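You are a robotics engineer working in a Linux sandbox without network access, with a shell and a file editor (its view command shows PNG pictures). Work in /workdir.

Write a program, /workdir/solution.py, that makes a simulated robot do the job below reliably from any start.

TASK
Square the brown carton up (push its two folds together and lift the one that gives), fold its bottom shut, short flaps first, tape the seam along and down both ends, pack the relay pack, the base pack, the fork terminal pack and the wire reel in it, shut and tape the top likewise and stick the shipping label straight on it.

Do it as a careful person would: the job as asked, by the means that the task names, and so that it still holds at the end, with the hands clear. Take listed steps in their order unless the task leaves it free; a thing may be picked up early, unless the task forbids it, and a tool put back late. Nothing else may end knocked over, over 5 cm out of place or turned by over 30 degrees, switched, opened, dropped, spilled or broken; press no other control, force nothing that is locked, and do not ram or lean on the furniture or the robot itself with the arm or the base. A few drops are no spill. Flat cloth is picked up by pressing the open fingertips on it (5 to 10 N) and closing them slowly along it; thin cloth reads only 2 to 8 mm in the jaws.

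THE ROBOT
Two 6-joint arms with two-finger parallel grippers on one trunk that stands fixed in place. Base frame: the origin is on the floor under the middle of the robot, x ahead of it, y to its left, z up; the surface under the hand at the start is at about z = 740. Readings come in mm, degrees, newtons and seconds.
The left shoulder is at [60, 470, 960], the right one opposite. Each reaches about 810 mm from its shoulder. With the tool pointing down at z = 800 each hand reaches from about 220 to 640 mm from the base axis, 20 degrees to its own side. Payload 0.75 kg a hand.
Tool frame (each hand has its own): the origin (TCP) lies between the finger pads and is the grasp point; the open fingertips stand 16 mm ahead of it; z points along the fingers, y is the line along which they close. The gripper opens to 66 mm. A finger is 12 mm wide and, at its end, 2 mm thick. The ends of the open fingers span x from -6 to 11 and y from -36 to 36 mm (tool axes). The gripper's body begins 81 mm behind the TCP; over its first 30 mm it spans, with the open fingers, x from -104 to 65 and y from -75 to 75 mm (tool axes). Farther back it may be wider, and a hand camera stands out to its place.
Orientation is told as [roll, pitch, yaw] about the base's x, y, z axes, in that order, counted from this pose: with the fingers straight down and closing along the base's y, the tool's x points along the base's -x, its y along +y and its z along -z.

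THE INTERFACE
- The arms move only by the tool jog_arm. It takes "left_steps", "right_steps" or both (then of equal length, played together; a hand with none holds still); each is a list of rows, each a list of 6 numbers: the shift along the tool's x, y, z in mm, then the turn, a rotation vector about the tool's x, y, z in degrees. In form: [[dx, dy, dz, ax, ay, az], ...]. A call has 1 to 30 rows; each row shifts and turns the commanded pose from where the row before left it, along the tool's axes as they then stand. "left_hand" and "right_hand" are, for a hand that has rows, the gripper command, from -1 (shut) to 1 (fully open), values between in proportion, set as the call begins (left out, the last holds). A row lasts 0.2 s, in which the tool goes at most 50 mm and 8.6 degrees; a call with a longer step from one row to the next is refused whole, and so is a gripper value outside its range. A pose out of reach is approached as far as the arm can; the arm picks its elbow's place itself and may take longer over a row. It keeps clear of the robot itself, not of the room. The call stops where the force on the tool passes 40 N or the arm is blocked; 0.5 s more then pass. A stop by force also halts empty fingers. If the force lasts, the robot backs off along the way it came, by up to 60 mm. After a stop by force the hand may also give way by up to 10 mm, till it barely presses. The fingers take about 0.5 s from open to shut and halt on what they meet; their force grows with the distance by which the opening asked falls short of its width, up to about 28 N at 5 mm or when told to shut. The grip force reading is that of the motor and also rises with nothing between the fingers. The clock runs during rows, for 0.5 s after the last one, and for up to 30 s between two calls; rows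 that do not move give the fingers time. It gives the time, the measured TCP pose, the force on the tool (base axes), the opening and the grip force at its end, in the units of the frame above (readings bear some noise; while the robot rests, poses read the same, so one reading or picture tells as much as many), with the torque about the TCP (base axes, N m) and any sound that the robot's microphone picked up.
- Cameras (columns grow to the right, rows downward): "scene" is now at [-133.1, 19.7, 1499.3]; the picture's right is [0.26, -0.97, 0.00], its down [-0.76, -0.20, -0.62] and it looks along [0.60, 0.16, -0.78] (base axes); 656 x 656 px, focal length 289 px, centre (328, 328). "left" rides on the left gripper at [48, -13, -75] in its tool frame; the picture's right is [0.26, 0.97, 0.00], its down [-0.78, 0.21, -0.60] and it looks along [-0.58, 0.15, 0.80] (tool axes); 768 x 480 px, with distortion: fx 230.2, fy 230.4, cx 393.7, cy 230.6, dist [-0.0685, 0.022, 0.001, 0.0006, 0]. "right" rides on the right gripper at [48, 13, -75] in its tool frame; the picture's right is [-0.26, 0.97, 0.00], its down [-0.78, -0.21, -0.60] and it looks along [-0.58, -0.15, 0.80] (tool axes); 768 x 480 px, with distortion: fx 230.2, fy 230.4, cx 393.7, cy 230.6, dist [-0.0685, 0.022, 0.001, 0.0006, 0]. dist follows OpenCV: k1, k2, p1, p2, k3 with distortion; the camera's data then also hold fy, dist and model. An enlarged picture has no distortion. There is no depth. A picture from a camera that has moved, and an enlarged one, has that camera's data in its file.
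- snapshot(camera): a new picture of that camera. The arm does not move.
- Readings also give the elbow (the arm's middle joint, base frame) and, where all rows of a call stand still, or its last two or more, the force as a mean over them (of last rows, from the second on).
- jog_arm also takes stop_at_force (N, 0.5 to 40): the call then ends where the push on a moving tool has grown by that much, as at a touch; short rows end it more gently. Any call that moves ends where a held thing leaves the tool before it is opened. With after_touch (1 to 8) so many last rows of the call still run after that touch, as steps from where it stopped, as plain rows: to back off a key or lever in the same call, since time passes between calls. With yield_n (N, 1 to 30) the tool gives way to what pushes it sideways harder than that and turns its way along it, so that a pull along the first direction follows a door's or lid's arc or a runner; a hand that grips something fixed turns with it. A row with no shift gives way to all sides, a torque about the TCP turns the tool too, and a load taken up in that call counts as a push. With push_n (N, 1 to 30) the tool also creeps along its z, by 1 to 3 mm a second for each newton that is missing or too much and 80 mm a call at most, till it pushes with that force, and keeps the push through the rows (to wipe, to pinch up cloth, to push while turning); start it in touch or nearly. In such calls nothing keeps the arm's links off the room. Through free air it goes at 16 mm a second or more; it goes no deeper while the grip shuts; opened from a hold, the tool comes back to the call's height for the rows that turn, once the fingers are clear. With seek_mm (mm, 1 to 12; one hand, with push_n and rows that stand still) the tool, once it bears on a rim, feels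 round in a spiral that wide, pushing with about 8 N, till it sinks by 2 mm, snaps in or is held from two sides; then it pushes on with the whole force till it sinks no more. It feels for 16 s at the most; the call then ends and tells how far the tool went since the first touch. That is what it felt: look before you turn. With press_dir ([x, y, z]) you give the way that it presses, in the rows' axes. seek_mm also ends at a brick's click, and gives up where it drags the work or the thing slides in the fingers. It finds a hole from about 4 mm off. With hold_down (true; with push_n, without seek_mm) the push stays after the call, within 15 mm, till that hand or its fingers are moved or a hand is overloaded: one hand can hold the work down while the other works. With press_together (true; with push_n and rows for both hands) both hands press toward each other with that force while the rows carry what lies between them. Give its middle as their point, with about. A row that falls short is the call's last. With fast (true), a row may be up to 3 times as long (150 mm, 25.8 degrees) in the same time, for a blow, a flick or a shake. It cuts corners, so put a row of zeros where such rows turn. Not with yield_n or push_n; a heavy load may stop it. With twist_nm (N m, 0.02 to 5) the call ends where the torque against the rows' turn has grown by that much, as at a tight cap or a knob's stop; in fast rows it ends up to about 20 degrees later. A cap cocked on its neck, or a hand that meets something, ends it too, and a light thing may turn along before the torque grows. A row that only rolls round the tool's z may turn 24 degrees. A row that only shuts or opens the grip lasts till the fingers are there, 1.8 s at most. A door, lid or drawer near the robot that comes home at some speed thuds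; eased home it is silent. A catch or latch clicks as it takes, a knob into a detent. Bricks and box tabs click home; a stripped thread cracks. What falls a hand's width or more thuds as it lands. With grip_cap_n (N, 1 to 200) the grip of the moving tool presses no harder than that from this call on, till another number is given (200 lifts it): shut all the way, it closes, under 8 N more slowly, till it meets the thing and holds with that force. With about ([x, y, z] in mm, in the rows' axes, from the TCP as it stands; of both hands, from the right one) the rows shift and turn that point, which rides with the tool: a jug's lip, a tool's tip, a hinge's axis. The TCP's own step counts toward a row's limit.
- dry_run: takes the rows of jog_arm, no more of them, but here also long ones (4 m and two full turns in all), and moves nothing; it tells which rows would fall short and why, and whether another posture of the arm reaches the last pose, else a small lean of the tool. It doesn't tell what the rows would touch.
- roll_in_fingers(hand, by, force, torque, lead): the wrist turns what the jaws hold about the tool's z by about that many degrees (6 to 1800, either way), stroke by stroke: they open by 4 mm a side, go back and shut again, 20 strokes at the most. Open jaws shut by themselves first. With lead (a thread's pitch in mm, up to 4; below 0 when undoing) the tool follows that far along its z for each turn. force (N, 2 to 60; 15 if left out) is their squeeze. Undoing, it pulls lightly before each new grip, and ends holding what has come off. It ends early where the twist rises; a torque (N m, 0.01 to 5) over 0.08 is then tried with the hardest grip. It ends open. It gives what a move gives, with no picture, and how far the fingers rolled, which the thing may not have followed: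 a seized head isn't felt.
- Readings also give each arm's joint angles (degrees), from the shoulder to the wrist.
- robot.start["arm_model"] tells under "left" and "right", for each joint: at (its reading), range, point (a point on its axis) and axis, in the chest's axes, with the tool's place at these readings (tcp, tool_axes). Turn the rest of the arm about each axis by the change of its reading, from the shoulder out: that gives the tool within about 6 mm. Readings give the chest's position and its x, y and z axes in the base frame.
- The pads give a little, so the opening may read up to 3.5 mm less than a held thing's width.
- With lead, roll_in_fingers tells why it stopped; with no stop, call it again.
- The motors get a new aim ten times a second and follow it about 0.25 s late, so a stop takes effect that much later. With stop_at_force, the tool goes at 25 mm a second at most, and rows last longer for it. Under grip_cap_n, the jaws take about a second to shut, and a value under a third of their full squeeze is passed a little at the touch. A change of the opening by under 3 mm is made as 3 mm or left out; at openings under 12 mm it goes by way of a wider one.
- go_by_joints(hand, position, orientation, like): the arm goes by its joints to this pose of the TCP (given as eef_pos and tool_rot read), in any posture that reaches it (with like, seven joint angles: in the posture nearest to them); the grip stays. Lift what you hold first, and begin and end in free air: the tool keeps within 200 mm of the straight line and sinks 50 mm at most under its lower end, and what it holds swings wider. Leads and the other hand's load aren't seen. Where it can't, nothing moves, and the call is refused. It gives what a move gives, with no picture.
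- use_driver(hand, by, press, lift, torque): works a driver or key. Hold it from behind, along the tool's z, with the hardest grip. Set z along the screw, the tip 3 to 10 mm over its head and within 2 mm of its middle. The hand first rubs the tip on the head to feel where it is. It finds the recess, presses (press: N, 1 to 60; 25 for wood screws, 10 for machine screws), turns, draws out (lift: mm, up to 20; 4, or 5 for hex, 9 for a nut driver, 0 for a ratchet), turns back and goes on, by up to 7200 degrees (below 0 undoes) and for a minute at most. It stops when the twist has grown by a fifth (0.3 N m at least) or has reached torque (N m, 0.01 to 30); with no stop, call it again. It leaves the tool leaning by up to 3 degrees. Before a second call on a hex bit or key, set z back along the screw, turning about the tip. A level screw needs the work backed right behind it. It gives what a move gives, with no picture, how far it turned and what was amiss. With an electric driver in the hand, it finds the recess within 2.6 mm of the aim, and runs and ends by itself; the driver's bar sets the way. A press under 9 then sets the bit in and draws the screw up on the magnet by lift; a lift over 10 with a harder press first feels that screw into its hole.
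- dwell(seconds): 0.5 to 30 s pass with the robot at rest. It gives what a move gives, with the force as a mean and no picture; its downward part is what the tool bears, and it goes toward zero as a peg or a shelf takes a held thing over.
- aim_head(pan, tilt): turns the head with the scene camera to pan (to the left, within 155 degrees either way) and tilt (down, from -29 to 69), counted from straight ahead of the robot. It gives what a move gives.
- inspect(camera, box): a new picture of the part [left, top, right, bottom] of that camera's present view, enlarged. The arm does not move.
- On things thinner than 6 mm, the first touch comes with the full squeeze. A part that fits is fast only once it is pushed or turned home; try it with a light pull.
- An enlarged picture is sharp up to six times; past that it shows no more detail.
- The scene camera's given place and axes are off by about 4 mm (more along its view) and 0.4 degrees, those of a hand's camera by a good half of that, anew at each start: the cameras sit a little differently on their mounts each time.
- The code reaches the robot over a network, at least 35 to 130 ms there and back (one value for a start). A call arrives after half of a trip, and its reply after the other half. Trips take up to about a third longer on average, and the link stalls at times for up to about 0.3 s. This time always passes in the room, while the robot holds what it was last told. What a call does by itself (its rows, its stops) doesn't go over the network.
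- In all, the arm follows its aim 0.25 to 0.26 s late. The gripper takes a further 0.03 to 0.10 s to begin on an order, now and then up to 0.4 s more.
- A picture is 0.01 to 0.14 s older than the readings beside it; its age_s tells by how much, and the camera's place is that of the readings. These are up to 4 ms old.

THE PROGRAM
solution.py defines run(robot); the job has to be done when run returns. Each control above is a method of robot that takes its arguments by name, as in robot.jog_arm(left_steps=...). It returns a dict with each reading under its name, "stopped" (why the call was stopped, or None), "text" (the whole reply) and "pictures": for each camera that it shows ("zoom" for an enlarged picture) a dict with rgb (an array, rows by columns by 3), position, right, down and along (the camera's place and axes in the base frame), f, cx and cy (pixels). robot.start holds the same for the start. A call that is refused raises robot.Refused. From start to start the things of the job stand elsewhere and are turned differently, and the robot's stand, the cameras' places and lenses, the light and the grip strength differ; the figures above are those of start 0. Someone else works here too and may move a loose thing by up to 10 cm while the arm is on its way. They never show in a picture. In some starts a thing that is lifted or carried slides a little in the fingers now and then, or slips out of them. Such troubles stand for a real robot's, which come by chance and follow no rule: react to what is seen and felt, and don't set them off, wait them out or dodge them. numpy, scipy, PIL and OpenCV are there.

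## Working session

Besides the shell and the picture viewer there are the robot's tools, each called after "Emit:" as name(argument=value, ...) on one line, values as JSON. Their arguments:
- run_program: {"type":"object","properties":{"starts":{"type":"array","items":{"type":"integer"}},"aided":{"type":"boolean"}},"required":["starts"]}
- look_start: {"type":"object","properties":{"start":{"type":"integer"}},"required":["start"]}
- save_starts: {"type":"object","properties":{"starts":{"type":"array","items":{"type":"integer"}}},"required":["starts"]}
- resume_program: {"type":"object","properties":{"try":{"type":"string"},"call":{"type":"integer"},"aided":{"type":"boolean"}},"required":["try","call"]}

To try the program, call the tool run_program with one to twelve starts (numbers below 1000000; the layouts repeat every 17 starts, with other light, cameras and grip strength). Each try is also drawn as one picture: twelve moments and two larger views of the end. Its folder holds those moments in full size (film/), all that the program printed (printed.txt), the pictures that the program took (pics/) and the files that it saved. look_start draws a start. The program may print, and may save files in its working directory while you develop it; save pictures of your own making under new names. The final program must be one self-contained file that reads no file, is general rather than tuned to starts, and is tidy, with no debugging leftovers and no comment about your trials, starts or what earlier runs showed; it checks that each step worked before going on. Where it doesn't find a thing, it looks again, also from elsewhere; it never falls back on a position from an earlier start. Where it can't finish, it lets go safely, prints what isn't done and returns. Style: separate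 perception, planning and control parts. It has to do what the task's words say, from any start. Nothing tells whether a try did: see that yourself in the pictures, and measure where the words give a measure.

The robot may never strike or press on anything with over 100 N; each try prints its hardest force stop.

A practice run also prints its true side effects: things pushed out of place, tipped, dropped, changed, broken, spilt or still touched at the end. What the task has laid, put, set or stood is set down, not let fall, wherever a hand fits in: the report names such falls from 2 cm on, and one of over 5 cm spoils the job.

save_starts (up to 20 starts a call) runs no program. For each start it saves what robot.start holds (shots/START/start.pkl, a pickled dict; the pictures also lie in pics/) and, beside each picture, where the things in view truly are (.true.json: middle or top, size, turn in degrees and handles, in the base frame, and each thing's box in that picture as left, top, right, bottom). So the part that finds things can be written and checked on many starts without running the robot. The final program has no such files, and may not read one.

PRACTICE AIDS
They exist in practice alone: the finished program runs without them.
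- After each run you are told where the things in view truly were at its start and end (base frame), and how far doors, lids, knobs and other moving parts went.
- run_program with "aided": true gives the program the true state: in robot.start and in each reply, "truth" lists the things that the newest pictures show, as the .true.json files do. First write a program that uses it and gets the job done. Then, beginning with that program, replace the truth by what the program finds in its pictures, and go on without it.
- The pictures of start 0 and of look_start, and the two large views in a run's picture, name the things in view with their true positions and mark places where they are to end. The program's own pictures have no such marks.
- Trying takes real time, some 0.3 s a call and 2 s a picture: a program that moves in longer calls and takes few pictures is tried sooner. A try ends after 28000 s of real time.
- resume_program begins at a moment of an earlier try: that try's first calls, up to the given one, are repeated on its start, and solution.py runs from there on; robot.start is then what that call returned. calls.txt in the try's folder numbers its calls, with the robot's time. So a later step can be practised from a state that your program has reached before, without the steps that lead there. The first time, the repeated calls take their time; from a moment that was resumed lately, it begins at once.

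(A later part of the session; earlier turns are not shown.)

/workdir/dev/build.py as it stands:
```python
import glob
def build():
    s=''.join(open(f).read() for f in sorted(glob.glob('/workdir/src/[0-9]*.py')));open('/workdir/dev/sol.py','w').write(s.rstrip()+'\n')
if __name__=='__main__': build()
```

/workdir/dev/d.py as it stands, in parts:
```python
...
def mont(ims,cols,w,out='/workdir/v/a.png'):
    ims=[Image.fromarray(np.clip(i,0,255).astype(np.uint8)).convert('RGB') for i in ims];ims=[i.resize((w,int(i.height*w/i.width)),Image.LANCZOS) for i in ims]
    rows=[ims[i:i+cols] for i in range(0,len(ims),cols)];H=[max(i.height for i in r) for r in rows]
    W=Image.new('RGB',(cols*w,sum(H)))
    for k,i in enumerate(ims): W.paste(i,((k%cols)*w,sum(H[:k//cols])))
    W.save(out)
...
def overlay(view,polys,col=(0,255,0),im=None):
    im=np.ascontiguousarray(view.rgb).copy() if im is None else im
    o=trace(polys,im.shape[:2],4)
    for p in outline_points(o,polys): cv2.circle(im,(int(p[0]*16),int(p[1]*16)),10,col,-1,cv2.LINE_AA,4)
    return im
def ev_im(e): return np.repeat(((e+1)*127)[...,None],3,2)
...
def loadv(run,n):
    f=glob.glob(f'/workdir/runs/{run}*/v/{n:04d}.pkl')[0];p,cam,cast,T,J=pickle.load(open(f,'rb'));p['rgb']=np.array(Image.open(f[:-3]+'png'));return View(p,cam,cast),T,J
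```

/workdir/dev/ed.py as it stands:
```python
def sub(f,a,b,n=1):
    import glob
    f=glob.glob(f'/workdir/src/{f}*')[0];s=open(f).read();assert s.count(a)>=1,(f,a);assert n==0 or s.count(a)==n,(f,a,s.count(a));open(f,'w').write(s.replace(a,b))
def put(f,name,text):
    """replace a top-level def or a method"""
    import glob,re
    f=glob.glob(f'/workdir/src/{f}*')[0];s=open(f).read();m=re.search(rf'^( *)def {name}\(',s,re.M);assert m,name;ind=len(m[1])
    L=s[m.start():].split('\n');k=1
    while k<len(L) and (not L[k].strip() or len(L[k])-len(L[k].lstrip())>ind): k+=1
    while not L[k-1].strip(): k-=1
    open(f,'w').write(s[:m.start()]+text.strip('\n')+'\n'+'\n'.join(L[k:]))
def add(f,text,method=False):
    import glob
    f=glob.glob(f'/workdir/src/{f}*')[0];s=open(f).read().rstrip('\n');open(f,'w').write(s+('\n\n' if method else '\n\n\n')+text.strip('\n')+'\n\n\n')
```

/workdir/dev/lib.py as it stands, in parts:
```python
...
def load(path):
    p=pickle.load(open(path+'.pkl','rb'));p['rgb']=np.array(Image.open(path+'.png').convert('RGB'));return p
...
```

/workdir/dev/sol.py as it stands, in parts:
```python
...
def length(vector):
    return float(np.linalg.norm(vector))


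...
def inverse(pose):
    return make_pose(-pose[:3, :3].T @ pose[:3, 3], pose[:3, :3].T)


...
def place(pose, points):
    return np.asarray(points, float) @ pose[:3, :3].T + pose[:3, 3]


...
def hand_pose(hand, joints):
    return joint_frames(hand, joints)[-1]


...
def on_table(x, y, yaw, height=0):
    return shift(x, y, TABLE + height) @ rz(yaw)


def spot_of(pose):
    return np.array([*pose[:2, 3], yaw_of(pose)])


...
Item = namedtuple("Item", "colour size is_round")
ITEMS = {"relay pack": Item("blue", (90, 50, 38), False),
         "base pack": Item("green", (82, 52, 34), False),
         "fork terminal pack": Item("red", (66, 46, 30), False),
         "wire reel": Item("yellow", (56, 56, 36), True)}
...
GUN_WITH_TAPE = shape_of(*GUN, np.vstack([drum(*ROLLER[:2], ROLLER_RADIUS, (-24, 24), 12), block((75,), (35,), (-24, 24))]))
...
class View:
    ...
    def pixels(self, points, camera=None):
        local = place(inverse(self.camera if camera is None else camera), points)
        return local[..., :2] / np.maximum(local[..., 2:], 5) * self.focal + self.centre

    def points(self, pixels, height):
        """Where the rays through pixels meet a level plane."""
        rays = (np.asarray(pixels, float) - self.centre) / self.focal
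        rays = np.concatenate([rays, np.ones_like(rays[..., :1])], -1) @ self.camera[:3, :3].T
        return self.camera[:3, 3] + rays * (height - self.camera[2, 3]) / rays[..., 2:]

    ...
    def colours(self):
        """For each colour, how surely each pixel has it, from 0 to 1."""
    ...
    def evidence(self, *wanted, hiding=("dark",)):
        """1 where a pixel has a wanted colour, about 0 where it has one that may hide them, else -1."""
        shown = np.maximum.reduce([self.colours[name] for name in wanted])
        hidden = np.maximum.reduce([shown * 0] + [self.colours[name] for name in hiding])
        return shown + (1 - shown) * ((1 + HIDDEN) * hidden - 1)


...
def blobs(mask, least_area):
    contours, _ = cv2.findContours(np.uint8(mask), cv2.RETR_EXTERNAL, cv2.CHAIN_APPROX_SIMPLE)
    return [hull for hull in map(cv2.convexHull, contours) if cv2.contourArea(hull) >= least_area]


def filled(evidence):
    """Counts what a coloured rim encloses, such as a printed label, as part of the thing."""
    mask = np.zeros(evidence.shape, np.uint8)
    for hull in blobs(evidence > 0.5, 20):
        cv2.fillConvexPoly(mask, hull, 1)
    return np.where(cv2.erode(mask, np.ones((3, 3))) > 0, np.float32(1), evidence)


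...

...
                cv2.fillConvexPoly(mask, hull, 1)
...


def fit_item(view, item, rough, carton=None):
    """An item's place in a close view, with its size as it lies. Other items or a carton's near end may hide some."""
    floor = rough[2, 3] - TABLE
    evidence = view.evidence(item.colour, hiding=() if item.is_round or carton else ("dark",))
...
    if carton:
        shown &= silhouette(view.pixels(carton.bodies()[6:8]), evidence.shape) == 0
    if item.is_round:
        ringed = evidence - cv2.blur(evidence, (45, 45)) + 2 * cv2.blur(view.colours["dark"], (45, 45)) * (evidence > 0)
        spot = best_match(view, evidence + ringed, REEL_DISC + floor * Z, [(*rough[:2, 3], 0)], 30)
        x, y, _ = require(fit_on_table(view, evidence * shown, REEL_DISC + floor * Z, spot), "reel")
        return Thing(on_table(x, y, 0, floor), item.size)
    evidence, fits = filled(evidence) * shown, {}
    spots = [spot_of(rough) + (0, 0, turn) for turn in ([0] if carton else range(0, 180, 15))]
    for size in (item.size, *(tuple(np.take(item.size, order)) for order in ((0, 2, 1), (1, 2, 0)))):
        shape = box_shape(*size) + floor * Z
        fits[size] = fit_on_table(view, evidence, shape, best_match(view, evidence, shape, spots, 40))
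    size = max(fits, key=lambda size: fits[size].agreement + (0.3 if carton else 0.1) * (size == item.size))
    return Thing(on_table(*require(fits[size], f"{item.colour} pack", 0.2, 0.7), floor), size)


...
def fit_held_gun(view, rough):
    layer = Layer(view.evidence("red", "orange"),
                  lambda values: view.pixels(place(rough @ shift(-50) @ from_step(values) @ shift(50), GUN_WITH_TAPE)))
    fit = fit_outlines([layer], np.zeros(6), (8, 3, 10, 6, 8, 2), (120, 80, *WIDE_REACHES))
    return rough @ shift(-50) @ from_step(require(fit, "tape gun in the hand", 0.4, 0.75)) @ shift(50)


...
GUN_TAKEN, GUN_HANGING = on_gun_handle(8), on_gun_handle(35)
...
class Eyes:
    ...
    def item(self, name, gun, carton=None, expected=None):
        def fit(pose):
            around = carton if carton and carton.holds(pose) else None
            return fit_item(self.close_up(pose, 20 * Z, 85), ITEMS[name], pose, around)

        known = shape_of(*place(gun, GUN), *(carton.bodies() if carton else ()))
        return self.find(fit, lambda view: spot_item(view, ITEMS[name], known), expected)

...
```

View /workdir/v/a.png

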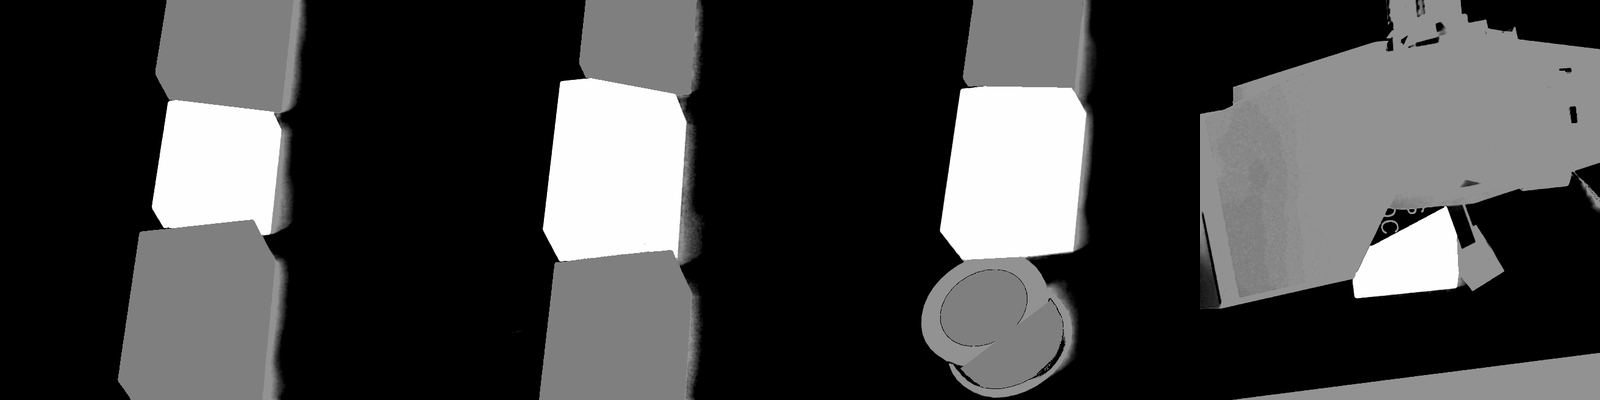

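```bash
cd /workdir; python3 - <<'E'
import sys;sys.path.insert(0,'dev')
from ed import *
sub('35','''    shown = np.maximum.reduce([filled(view.colours[other.colour]) for other in ITEMS.values() if other != item]) < 0.5
''','''    shown = ~items_before(view, item, rough)
''')
sub('35','''def fit_item(view''','''def items_before(view, item, rough):
    """The pixels of other items that lie no farther from the camera than this one."""
    mask, middle = np.zeros(view.rgb.shape[:2], np.uint8), place(rough, item.size[2] / 2 * Z)
    for colour in (other.colour for other in ITEMS.values() if other != item):
        for hull in blobs(view.colours[colour] > 0.5, 20):
            other = view.points(hull[:, 0], middle[2]).mean(0)
            if length(other - view.camera[:3, 3]) < length(middle - view.camera[:3, 3]) + 15:
                cv2.fillConvexPoly(mask, hull, 1)
    return mask > 0


def fit_item(view''')
sub('35','0.2 if carton else 0.45, 0.7','0.2, 0.7')
from d import *
for run,n,name in (('095_start106',168,'fork terminal pack'),('095_start110',152,'relay pack'),('095_start114',153,'base pack'),('095_start116',135,'relay pack')):
    view,T,J=loadv(run,n);item=ITEMS[name];t=T[name]
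    r=sol.require
    sol.require=lambda f,*a,**k:(print(f),r(f,*a,**k))[1]
    print(t['centre'],spot_of(fit_item(view,item,on_table(t['centre'][0]+8,t['centre'][1]-5,0)).pose));sol.require=r
E
for s in 104 113 118; do echo == $s; grep -n -B3 SETBACK runs/095_start$s/log.txt | grep -A3 -B1 "in the hand" | head -12 | cut -c1-170; grep "fit tape gun in" runs/095_start$s/log.txt; done;  grep "fit tape gun in" runs/095_start105/log.txt runs/088_start10/log.txt
```

```text
Fit(values=array([488.44, 278.03,   0.02]), seen=np.float64(0.45985401459854014), agreement=np.float64(1.0))
[492.0, 277.0, 755.0] [488.44 278.03   0.02]
Fit(values=array([502.73, 238.67,   0.12]), seen=np.float64(0.5555555555555556), agreement=np.float64(1.0))
[503.0, 234.0, 759.0] [502.73 238.67   0.12]
Fit(values=array([346.22, 273.79,  -0.19]), seen=np.float64(0.5521472392638037), agreement=np.float64(0.9782608695652174))
[354.0, 280.0, 757.0] [346.22 273.79  -0.19]
Fit(values=array([307.66, -95.62,  -1.34]), seen=np.float64(0.2469879518072289), agreement=np.float64(0.9111111111111111))
[309.0, -97.0, 759.0] [307.66 -95.62  -1.34]
== 104
384-379 t841 insp show_gun:2051  
385-   fit tape gun in the hand [ 3.   1.3  2.3  2.7 -0.3  0.5] 0.54 0.75
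386:SETBACK the tape gun in the hand is not seen as expected
--
463-455 t1022 jog_ show_gun:2049  r[ 354 -234  381] o22 rol[ -10 -187   23] q[ 54  67 105] fb=90 kb=90 kw=88 lb=90 lw=88
464-456 t1022 insp show_gun:2051  
465-   fit tape gun in the hand [ 2.4  1.2  2.1 -1.  -0.7  0.8] 0.53 0.70
466:SETBACK the tape gun in the hand is not seen as expected
--
493-482 t1078 jog_ show_gun:2049  r[ 355 -234  382] o22 rol[  -8 -187   24] q[ 54  66 105] fb=90 kb=90 kw=88 lb=90 lw=88
494-483 t1078 insp show_gun:2051  
495-   fit tape gun in the hand [ 3.6  1.7  0.9 -6.6  1.7  4.5] 0.46 0.64
   fit tape gun in the hand [ 3.3  0.9  2.3  2.6 -0.2  0.7] 0.56 0.89
   fit tape gun in the hand [ 2.4  1.1  2.   2.9 -0.   0.7] 0.59 0.90
   fit tape gun in the hand [ 3.   1.3  2.3  2.7 -0.3  0.5] 0.54 0.75
   fit tape gun in the hand [ 2.   1.4  2.6  3.6 -0.3  0.5] 0.54 0.78
   fit tape gun in the hand [ 2.4  1.2  2.1 -1.  -0.7  0.8] 0.53 0.70
   fit tape gun in the hand [ 3.6  1.7  0.9 -6.6  1.7  4.5] 0.46 0.64
== 113
353-371 t918 insp show_gun:2051  
354-   fit tape gun in the hand [ 3.2  0.3  5.4 10.3 -0.8  0.8] 0.51 0.62
355:SETBACK the tape gun in the hand is not seen as expected
--
384-399 t978 jog_ show_gun:2049  r[ 302 -271  383] o22 rol[  -9 -186   24] q[ 50  71 104] fb=53 ft=2 kb=45 kw=92 lb=88 lw=92 rb=89
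385-400 t978 insp show_gun:2051  
386-   fit tape gun in the hand [6.3 0.9 2.9 4.9 0.9 0.6] 0.51 0.65
387:SETBACK the tape gun in the hand is not seen as expected
--
413-425 t1034 jog_ show_gun:2049  r[ 303 -271  384] o22 rol[  -8 -187   26] q[ 50  72 105] fb=53 ft=2 kb=45 kw=92 lb=88 lw=92 rb=89
414-426 t1034 insp show_gun:2051  
415-   fit tape gun in the hand [5.4 1.1 2.5 5.4 1.3 0.7] 0.50 0.65
   fit tape gun in the hand [ 3.2  0.3  5.4 10.3 -0.8  0.8] 0.51 0.62
   fit tape gun in the hand [6.3 0.9 2.9 4.9 0.9 0.6] 0.51 0.65
   fit tape gun in the hand [5.4 1.1 2.5 5.4 1.3 0.7] 0.50 0.65
== 118
360-380 t1006 insp show_gun:2051  
361-   fit tape gun in the hand [9.  0.6 0.5 5.7 2.4 0.6] 0.48 0.64
362:SETBACK the tape gun in the hand is not seen as expected
--
387-404 t1064 jog_ show_gun:2049  r[ 303 -258  384] o22 rol[  -9 -186   25] q[ 54  69 105] fb=53 ft=2 kb=50 kw=89 lb=88 lw=89
388-405 t1064 insp show_gun:2051  
389-   fit tape gun in the hand [13.4 -0.1 -3.3  4.9  4.4  0.4] 0.53 0.68
390:SETBACK the tape gun in the hand is not seen as expected
--
415-429 t1120 jog_ show_gun:2049  r[ 303 -259  382] o22 rol[ -11 -188   23] q[ 54  69 105] fb=53 ft=2 kb=50 kw=89 lb=88 lw=89
416-430 t1120 insp show_gun:2051  
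417-   fit tape gun in the hand [10.  -0.9  2.4 13.9  1.8  0.6] 0.48 0.70
   fit tape gun in the hand [9.  0.6 0.5 5.7 2.4 0.6] 0.48 0.64
   fit tape gun in the hand [13.4 -0.1 -3.3  4.9  4.4  0.4] 0.53 0.68
   fit tape gun in the hand [10.  -0.9  2.4 13.9  1.8  0.6] 0.48 0.70
   fit tape gun in the hand [8.4 0.6 1.2 7.7 2.5 0.7] 0.45 0.62
runs/095_start105/log.txt:   fit tape gun in the hand [ 0.6  1.6  4.4  0.8 -1.2  0.3] 0.70 0.89
runs/095_start105/log.txt:   fit tape gun in the hand [ 0.8  1.7  8.5  1.7 -3.4  0.4] 0.65 0.95
runs/088_start10/log.txt:   fit tape gun in the hand [3.4 1.  0.9 0.9 0.5 0.7] 0.65 0.92
runs/088_start10/log.txt:   fit tape gun in the hand [ 6.2  0.6 -5.5  3.7  4.7  0.3] 0.62 0.96
```

```bash
cd /workdir; cat src/46_tape.py src/50_control.py
```

```text
# ----------------------------------------------------------------------------------------------
# Planning: the tape gun
# ----------------------------------------------------------------------------------------------

GUN_WEIGHT, TAIL = 4.2, 48
GUN_CLOUD = np.vstack([GUN_WITH_TAPE[:, ::3].reshape(-1, 3),
                       *(np.linspace((75, 35, z), (150, -42, z), 7) for z in (-24, 0, 24))])
TapeRun = namedtuple("TapeRun", "far_end first_stretch second_stretch near_end")


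def on_gun_handle(lean):
    return shift(-49, -16, -8) @ ry(180 - lean) @ TIPS_FROM_TCP


GUN_TAKEN, GUN_HANGING = on_gun_handle(8), on_gun_handle(35)


def rolling_gun(rim, x, up, trail, y=0):
    """The gun upright with its roller at a place along the seam, and its handle leaned toward the near end."""
    return rim @ shift(x, y, up) @ ry(-trail) @ pointing((0, 0, 0), -Y, -Z) @ shift(*-ROLLER)


def showing_gun(carton):
    return rolling_gun(carton.pose, -10, 200, 0, -190)


def tape_run(rim, hold, force):
    """The roller goes up the far wall, along the seam and down the near wall."""
    end, top = HALF_LENGTH + CARD + ROLLER_RADIUS, CARD / 2 + ROLLER_RADIUS

    def at(x, up, trail):
        return rolling_gun(rim, x, up, trail) @ hold

    def rolling(first, last, push):
        return [first, Press(first, push), Press(last, push)]

    along, down = force * rim[:3, 0], -(force + 1) * Z
    return TapeRun([at(end + 14, 45, 0), at(end + 14, -TAIL, 0), *rolling(at(end, -TAIL, 0), at(end, -6, 0), -along),
                    at(end + 10, -4, 0), at(end + 5, 40, 0)],
                   [at(108, 40, 58), *rolling(at(108, top - 3, 58), at(35, top - 3, 58), down)],
                   [Press(at(-108, top - 3, 58), down)],
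                   [at(-end - 8, 22, 68), at(-end - 8, -6, 68), *rolling(at(-end, -8, 68), at(-end, 8 - TAIL, 68), along),
                    at(-end - 14, 18 - TAIL, 68), at(-end - 10, 50, 65)])


def steadying_path(rim):
    """The left hand leaves the seam and presses beside it, so that the roller does not shift the carton."""
    over = [on_long_flap(rim @ shift(x), "left", 90, radius, off, slope)
            for x, radius, off, slope in ((-45, 85, 30, 22), (0, 30, 30, 30), (0, 30, 11, 30))]
    return [*over[:-1], Press(over[-1], -10 * Z)]


# ----------------------------------------------------------------------------------------------
# Control
# ----------------------------------------------------------------------------------------------

FRICTION_LAG = np.array([0.2, 0.22, 0.17, 0.12, 0.11, 0.28])
LAG_PER_TORQUE = 0.067
SAG_PER_TORQUE = np.array([0, 0.161, 0.148, 0.39, 0.43, 0])
JOINT_YIELD = np.degrees(1 / np.array([60, 250, 220, 25, 37, 12]))
PARKED = np.array([-8.0, -25, 105, 0, 85, 0])
HEAD_PAN, HEAD_TILT = -8, 54
FAST, BRISK, SLOW, CREEP = 35, 18, 8, 4


class Arm:
    """What is known of one arm: where it is meant to be, what it was told, and how its readings err."""

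    def __init__(self, hand, reading):
        self.hand = hand
        self.offset = np.zeros(6)
        self.trim = np.zeros(6)
        self.contact = np.zeros(3)
        self.load = (0, np.zeros(3))
        self.taken_at = None
        self.update(reading)
        self.adopt_reading()

    def update(self, reading):
        turn = Rotation.from_euler("xyz", reading[f"{self.hand}_tool_rot"], degrees=True).as_matrix()
        self.tcp = make_pose(reading[f"{self.hand}_eef_pos"], turn) @ ry(180)
        self.read_joints = np.delete(reading[f"{self.hand}_joint angles"], 2)
        self.opening = reading[f"{self.hand}_opening"]

    def adopt_reading(self):
        self.goal, self.force, self.sent = self.joints, np.zeros(3), self.tcp

    def unload(self):
        self.contact, self.load, self.taken_at = np.zeros(3), (0, np.zeros(3)), None

    @property
    def is_holding(self):
        return self.taken_at is not None

    @property
    def joints(self):
        return self.read_joints + self.offset

    @property
    def pose(self):
        return hand_pose(self.hand, self.joints)

    @property
    def aim(self):
        return hand_pose(self.hand, self.goal)

    def free_aim(self):
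        """The aim, moved along the force to where the hand was held up."""
        way = self.force / max(length(self.force), 1e-9)
        return shift(*way * (way @ (place(self.pose, self.contact) - place(self.aim, self.contact)))) @ self.aim

    def shortfall(self):
        return length(place(self.pose, self.contact) - place(self.free_aim(), self.contact))

    def command(self, joints, force, direction):
        """The TCP pose to ask for, so that the soft joints get to their angles and press with a force."""
        give = JOINT_YIELD * (lever_arms(self.hand, joints, self.contact) @ force
                              + lever_arms(self.hand, joints, self.load[1]) @ Z * self.load[0])
        weight = weight_torques(self.hand, joints)
        lag = (FRICTION_LAG + LAG_PER_TORQUE * np.abs(weight)) * direction
        asked = joints - self.offset + self.trim + give + lag - SAG_PER_TORQUE * weight
        return hand_pose(self.hand, asked) @ inverse(TIPS_FROM_TCP)

    def commands(self, track, start):
        """The TCP poses for a track of joint angles and forces, ending at rest."""
        poses, direction = [], np.zeros(6)
        for joints, force in track:
            direction = np.clip(direction + (joints - start) / 0.12, -1, 1)
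            poses.append(self.command(joints, force, direction))
            start = joints
        return poses + [poses[-1], self.command(*track[-1], 0)]


class Robot:
    """Moves the hands to true poses and takes pictures with true camera poses."""

    def __init__(self, link):
        self.link = link
        self.arms = {hand: Arm(hand, link.start) for hand in SIDE}
        self.lenses = {}
        self.mounts = {}

    def call(self, tool, **arguments):
        reply = getattr(self.link, tool)(**arguments)
        if "left_eef_pos" in reply:
            for arm in self.arms.values():
                arm.update(reply)
        return reply

    def wait(self, seconds):
        self.call("dwell", seconds=seconds)

    def start_cameras(self):
        self.call("aim_head", pan=HEAD_PAN, tilt=HEAD_TILT)
        for name in ("scene", "left", "right"):
            picture = self.call("snapshot", camera=name)["pictures"][name]
            carrier = self.arms[name].tcp @ TIPS_FROM_TCP if name in SIDE else np.eye(4)
            self.mounts[name] = inverse(carrier) @ camera_pose(picture)
            self.lenses[name] = View(picture, camera_pose(picture))
        self.lenses["scene"].cast = self.lenses["scene"].table_colour()

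    def adopt_calibration(self, mounts, offsets, sightings):
        self.mounts = mounts
        for hand, arm in self.arms.items():
            arm.offset, arm.goal = arm.offset + offsets[hand], arm.goal + offsets[hand]
            self.lenses[hand].cast = np.median([view.table_colour() for name, _, view in sightings if name == hand], 0)

    def aim_head(self, pan, tilt):
        lens = self.lenses["scene"]
        correction = inverse(lens.camera) @ self.mounts["scene"]
        self.call("aim_head", pan=pan, tilt=tilt)
        lens.camera = camera_pose(self.call("snapshot", camera="scene")["pictures"]["scene"])
        self.mounts["scene"] = lens.camera @ correction

    @contextlib.contextmanager
    def head_turned(self):
        self.aim_head(HEAD_PAN + 10, HEAD_TILT + 10)
        try:
            yield
        finally:
            self.aim_head(HEAD_PAN, HEAD_TILT)

    def look(self, name, points):
        """An enlarged view, by one camera, of the region that some points span."""
        camera = (self.arms[name].pose if name in SIDE else np.eye(4)) @ self.mounts[name]
        lens = self.lenses[name]
        pixels = lens.pixels(np.reshape(points, (-1, 3)), camera)
        size = np.array(lens.rgb.shape[1::-1])
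        low = np.clip(pixels.min(0), 0, size - 60)
        high = np.clip(pixels.max(0), low + 60, size)
        reply = self.call("inspect", camera=name, box=[int(edge) for edge in (*low, *high)])
        return View(reply["pictures"]["zoom"], camera, lens.cast)

    def follow(self, tracks, grip=None, starts=None, **options):
        """Plays tracks of equal length and returns what was heard on the way."""
        poses = {hand: self.arms[hand].commands(track, starts[hand] if starts else self.arms[hand].goal)
                 for hand, track in tracks.items()}
        for hand, width in (grip or {}).items():
            options[f"{hand}_hand"] = width / 33 - 1
            if width:
                self.arms[hand].unload()
        heard = ""
        while any(poses.values()):
            poses = split_long_rows({hand: [self.arms[hand].sent, *path] for hand, path in poses.items()})
            rows = {f"{hand}_steps": [step_between(*pair).tolist() for pair in itertools.pairwise(path[:31])]
                    for hand, path in poses.items()}
            reply = self.call("jog_arm", **rows, **options)
            for hand, path in poses.items():
                self.arms[hand].sent = path[:31][-1]
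            played = self.check_reply(reply, tracks)
            poses = {hand: path[played + 1:] for hand, path in poses.items()}
            heard += "".join(line for line in reply["text"].splitlines() if line.startswith("heard"))
        for hand, track in tracks.items():
            self.arms[hand].goal, self.arms[hand].force = track[-1]
        return heard

    def check_reply(self, reply, moved):
        """How many rows were played. Card that slides out of open fingers stops a call too, but does no harm."""
        stop = reply["stopped"] or ""
        slid_out = re.search(r"row (\d+).*held thing left", stop)
        if slid_out and not any(self.arms[hand].is_holding for hand in moved):
            for arm in self.arms.values():
                arm.sent = arm.tcp
            return int(slid_out[1]) - 1
        shortfalls = np.float64(re.findall(r"short by ([\d.]+) mm and ([\d.]+)", reply["text"]))
        if stop or (shortfalls > 6).any():
            for hand in SIDE if stop else moved:
                self.arms[hand].adopt_reading()
                if slid_out:
                    self.arms[hand].unload()
            raise Setback("something slipped from the fingers" if slid_out else "a hand did not get along its way")
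        return 30

    def move(self, paths, speed=BRISK, grip=None):
        """Moves hands together in straight lines through their waypoints, by `speed` mm a row."""
        starts = {hand: (self.arms[hand].goal, self.arms[hand].force) for hand in paths}
        return self.follow(straight_tracks(starts, paths, speed), grip)

    def sweep(self, hand, joints):
        """Takes a loaded hand gently to another posture, with its point of contact on a straight line."""
        arm = self.arms[hand]
        self.follow(sweeping_track(hand, arm.goal, joints, arm.contact))
        if np.abs(arm.joints - arm.goal).max() > 40:
            arm.adopt_reading()
            raise Setback(f"the {hand} wrist did not turn as planned")

    def leave(self, paths, speed=BRISK, grip=None):
        """Moves hands off what they pressed on, dropping the trim that the load called for."""
        for hand in paths:
            self.arms[hand].trim = np.zeros(6)
        self.move(paths, speed, grip)

    def swing(self, hand, route, splits=2):
        """Moves a hand through sets of joint angles, in smaller steps where a step is refused."""
        arm = self.arms[hand]
        for joints in route:
            arm.trim, arm.force = np.zeros(6), np.zeros(3)
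            tcp = arm.command(joints, arm.force, 0)
            turn = Rotation.from_matrix((tcp @ ry(180))[:3, :3]).as_euler("xyz", degrees=True)
            try:
                reply = self.call("go_by_joints", hand=hand, position=tcp[:3, 3].tolist(), orientation=turn.tolist(),
                                  like=np.insert(joints - arm.offset, 2, 0).tolist())
            except self.link.Refused as refusal:
                if not splits:
                    raise Setback(f"the {hand} arm cannot take up its posture") from refusal
                self.swing(hand, [(arm.goal + joints) / 2, joints], splits - 1)
            else:
                arm.goal, arm.sent = joints, tcp
                self.check_reply(reply, [hand])

    def settle(self, *hands, tolerance=1.5):
        """Trims away what hands have fallen short by, but not along the way in which they press."""
        for _ in range(4):
            arms = [arm for arm in map(self.arms.get, hands) if arm.shortfall() > tolerance]
            if not arms:
                return
            for arm in arms:
                wanted = nearest_posture(arm.hand, arm.free_aim(), arm.goal)
                arm.trim = np.clip(arm.trim + 0.7 * (wanted - arm.joints), -4, 4)
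            self.follow({arm.hand: [(arm.goal, arm.force)] for arm in arms},
                        starts={arm.hand: arm.joints for arm in arms})

    def grip(self, widths, squeeze=200):
        tracks = {hand: [(self.arms[hand].goal, self.arms[hand].force)] * (2 if squeeze > 30 else 7)
                  for hand in widths}
        self.follow(tracks, widths, grip_cap_n=squeeze)

    def take(self, hand, what, width, squeeze=200, tolerance=8):
        self.grip({hand: 0}, squeeze)
        if abs(self.arms[hand].opening - width) > tolerance:
            raise Setback(f"the {what} is not between the fingers")
        self.arms[hand].taken_at = self.arms[hand].goal

    def approach(self, paths, above):
        """Swings hands to over the start of their paths, in postures that suit the whole of them."""
        for hand, path in paths.items():
            joints = best_posture(hand, [raised(pose_of(path[0]), above), *path])
            self.swing(hand, route_between(hand, self.arms[hand].goal, joints, above))

    def lift(self, hands, above, speed=BRISK):
        self.move({hand: [raised(self.arms[hand].aim, above)] for hand in hands}, speed)

    def park(self, *hands):
        """Swings raised hands out of the scene camera's way."""
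        for hand in hands or SIDE:
            if length(self.arms[hand].goal - PARKED) > 12:
                self.swing(hand, route_by_parking(self.arms[hand].goal, PARKED))

    def put_back(self, hand):
        """Takes what a hand holds over the carton's height and sets it down where it was taken from."""
        arm = self.arms[hand]
        taken = hand_pose(hand, arm.taken_at)
        self.leave({hand: [shift(z=max(1, TABLE + OVER_FLAPS - place(arm.aim, arm.contact)[2])) @ arm.aim]})
        self.sweep(hand, nearest_posture(hand, shift(z=OVER_FLAPS - 15) @ taken, arm.taken_at))
        self.move({hand: [shift(z=110) @ taken]})
        self.move({hand: [shift(z=2) @ taken]}, SLOW)
        arm.unload()
        self.move({hand: [shift(z=-2) @ taken]}, SLOW)
        self.grip({hand: min(66, arm.opening + 34)})
        self.move({hand: [taken @ shift(z=-45)]})

    def let_go(self, above):
        """Puts back what is held, draws the hands off and parks them, as far as each of these can be done."""
        for hand, arm in self.arms.items():
            for _ in range(2):
                with contextlib.suppress(Setback):
                    if arm.is_holding:
                        self.put_back(hand)
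        for hand, arm in self.arms.items():
            for back, up in ((25, 10), (0, 30), (50, 0)):
                with contextlib.suppress(Setback):
                    if lowest_point(arm.aim) < above:
                        self.grip({hand: min(66, arm.opening + 20)})
                        clear = shift(z=up) @ arm.aim @ shift(z=-back)
                        self.leave({hand: [clear, raised(clear, above)]})
                    self.park(hand)
                    break
```

```bash
cd /workdir; cat > dev/g.py <<'E'
from d import *
def job_at(run,n):
    ks=sorted(int(f.split('ck_')[1][:-4]) for f in glob.glob(f'/workdir/runs/{run}/ck_*.pkl'));k=max(x for x in ks if x<=n)
    return pickle.load(open(f'/workdir/runs/{run}/ck_{k}.pkl','rb'))[0]
E
python3 - <<'E'
import sys;sys.path.insert(0,'dev')
from g import *
ims=[];ev=[]
for run,n in (('095_start104',379),('095_start104',483),('095_start113',371),('095_start118',405)):
    view,T,J=loadv(run,n);rough=hand_pose('right',J['right'])@inverse(GUN_HANGING)
    sol.require=lambda f,*a,**k:(print(f),f.values)[1]
    P=fit_held_gun(view,rough);ims.append(overlay(view,view.pixels(place(P,GUN_WITH_TAPE))));ev.append(ev_im(view.evidence('red','orange')))
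mont(ims+ev,4,480)
E
```

```text
Fit(values=array([ 3.01,  1.32,  2.34,  2.7 , -0.32,  0.52]), seen=np.float64(0.5377777777777778), agreement=np.float64(0.7469135802469136))
Fit(values=array([ 3.61,  1.68,  0.92, -6.64,  1.66,  4.48]), seen=np.float64(0.4618834080717489), agreement=np.float64(0.639751552795031))
Fit(values=array([ 3.2 ,  0.32,  5.39, 10.26, -0.78,  0.8 ]), seen=np.float64(0.5132743362831859), agreement=np.float64(0.6170212765957447))
Fit(values=array([13.43, -0.07, -3.34,  4.86,  4.41,  0.36]), seen=np.float64(0.5291479820627802), agreement=np.float64(0.6781609195402298))
```

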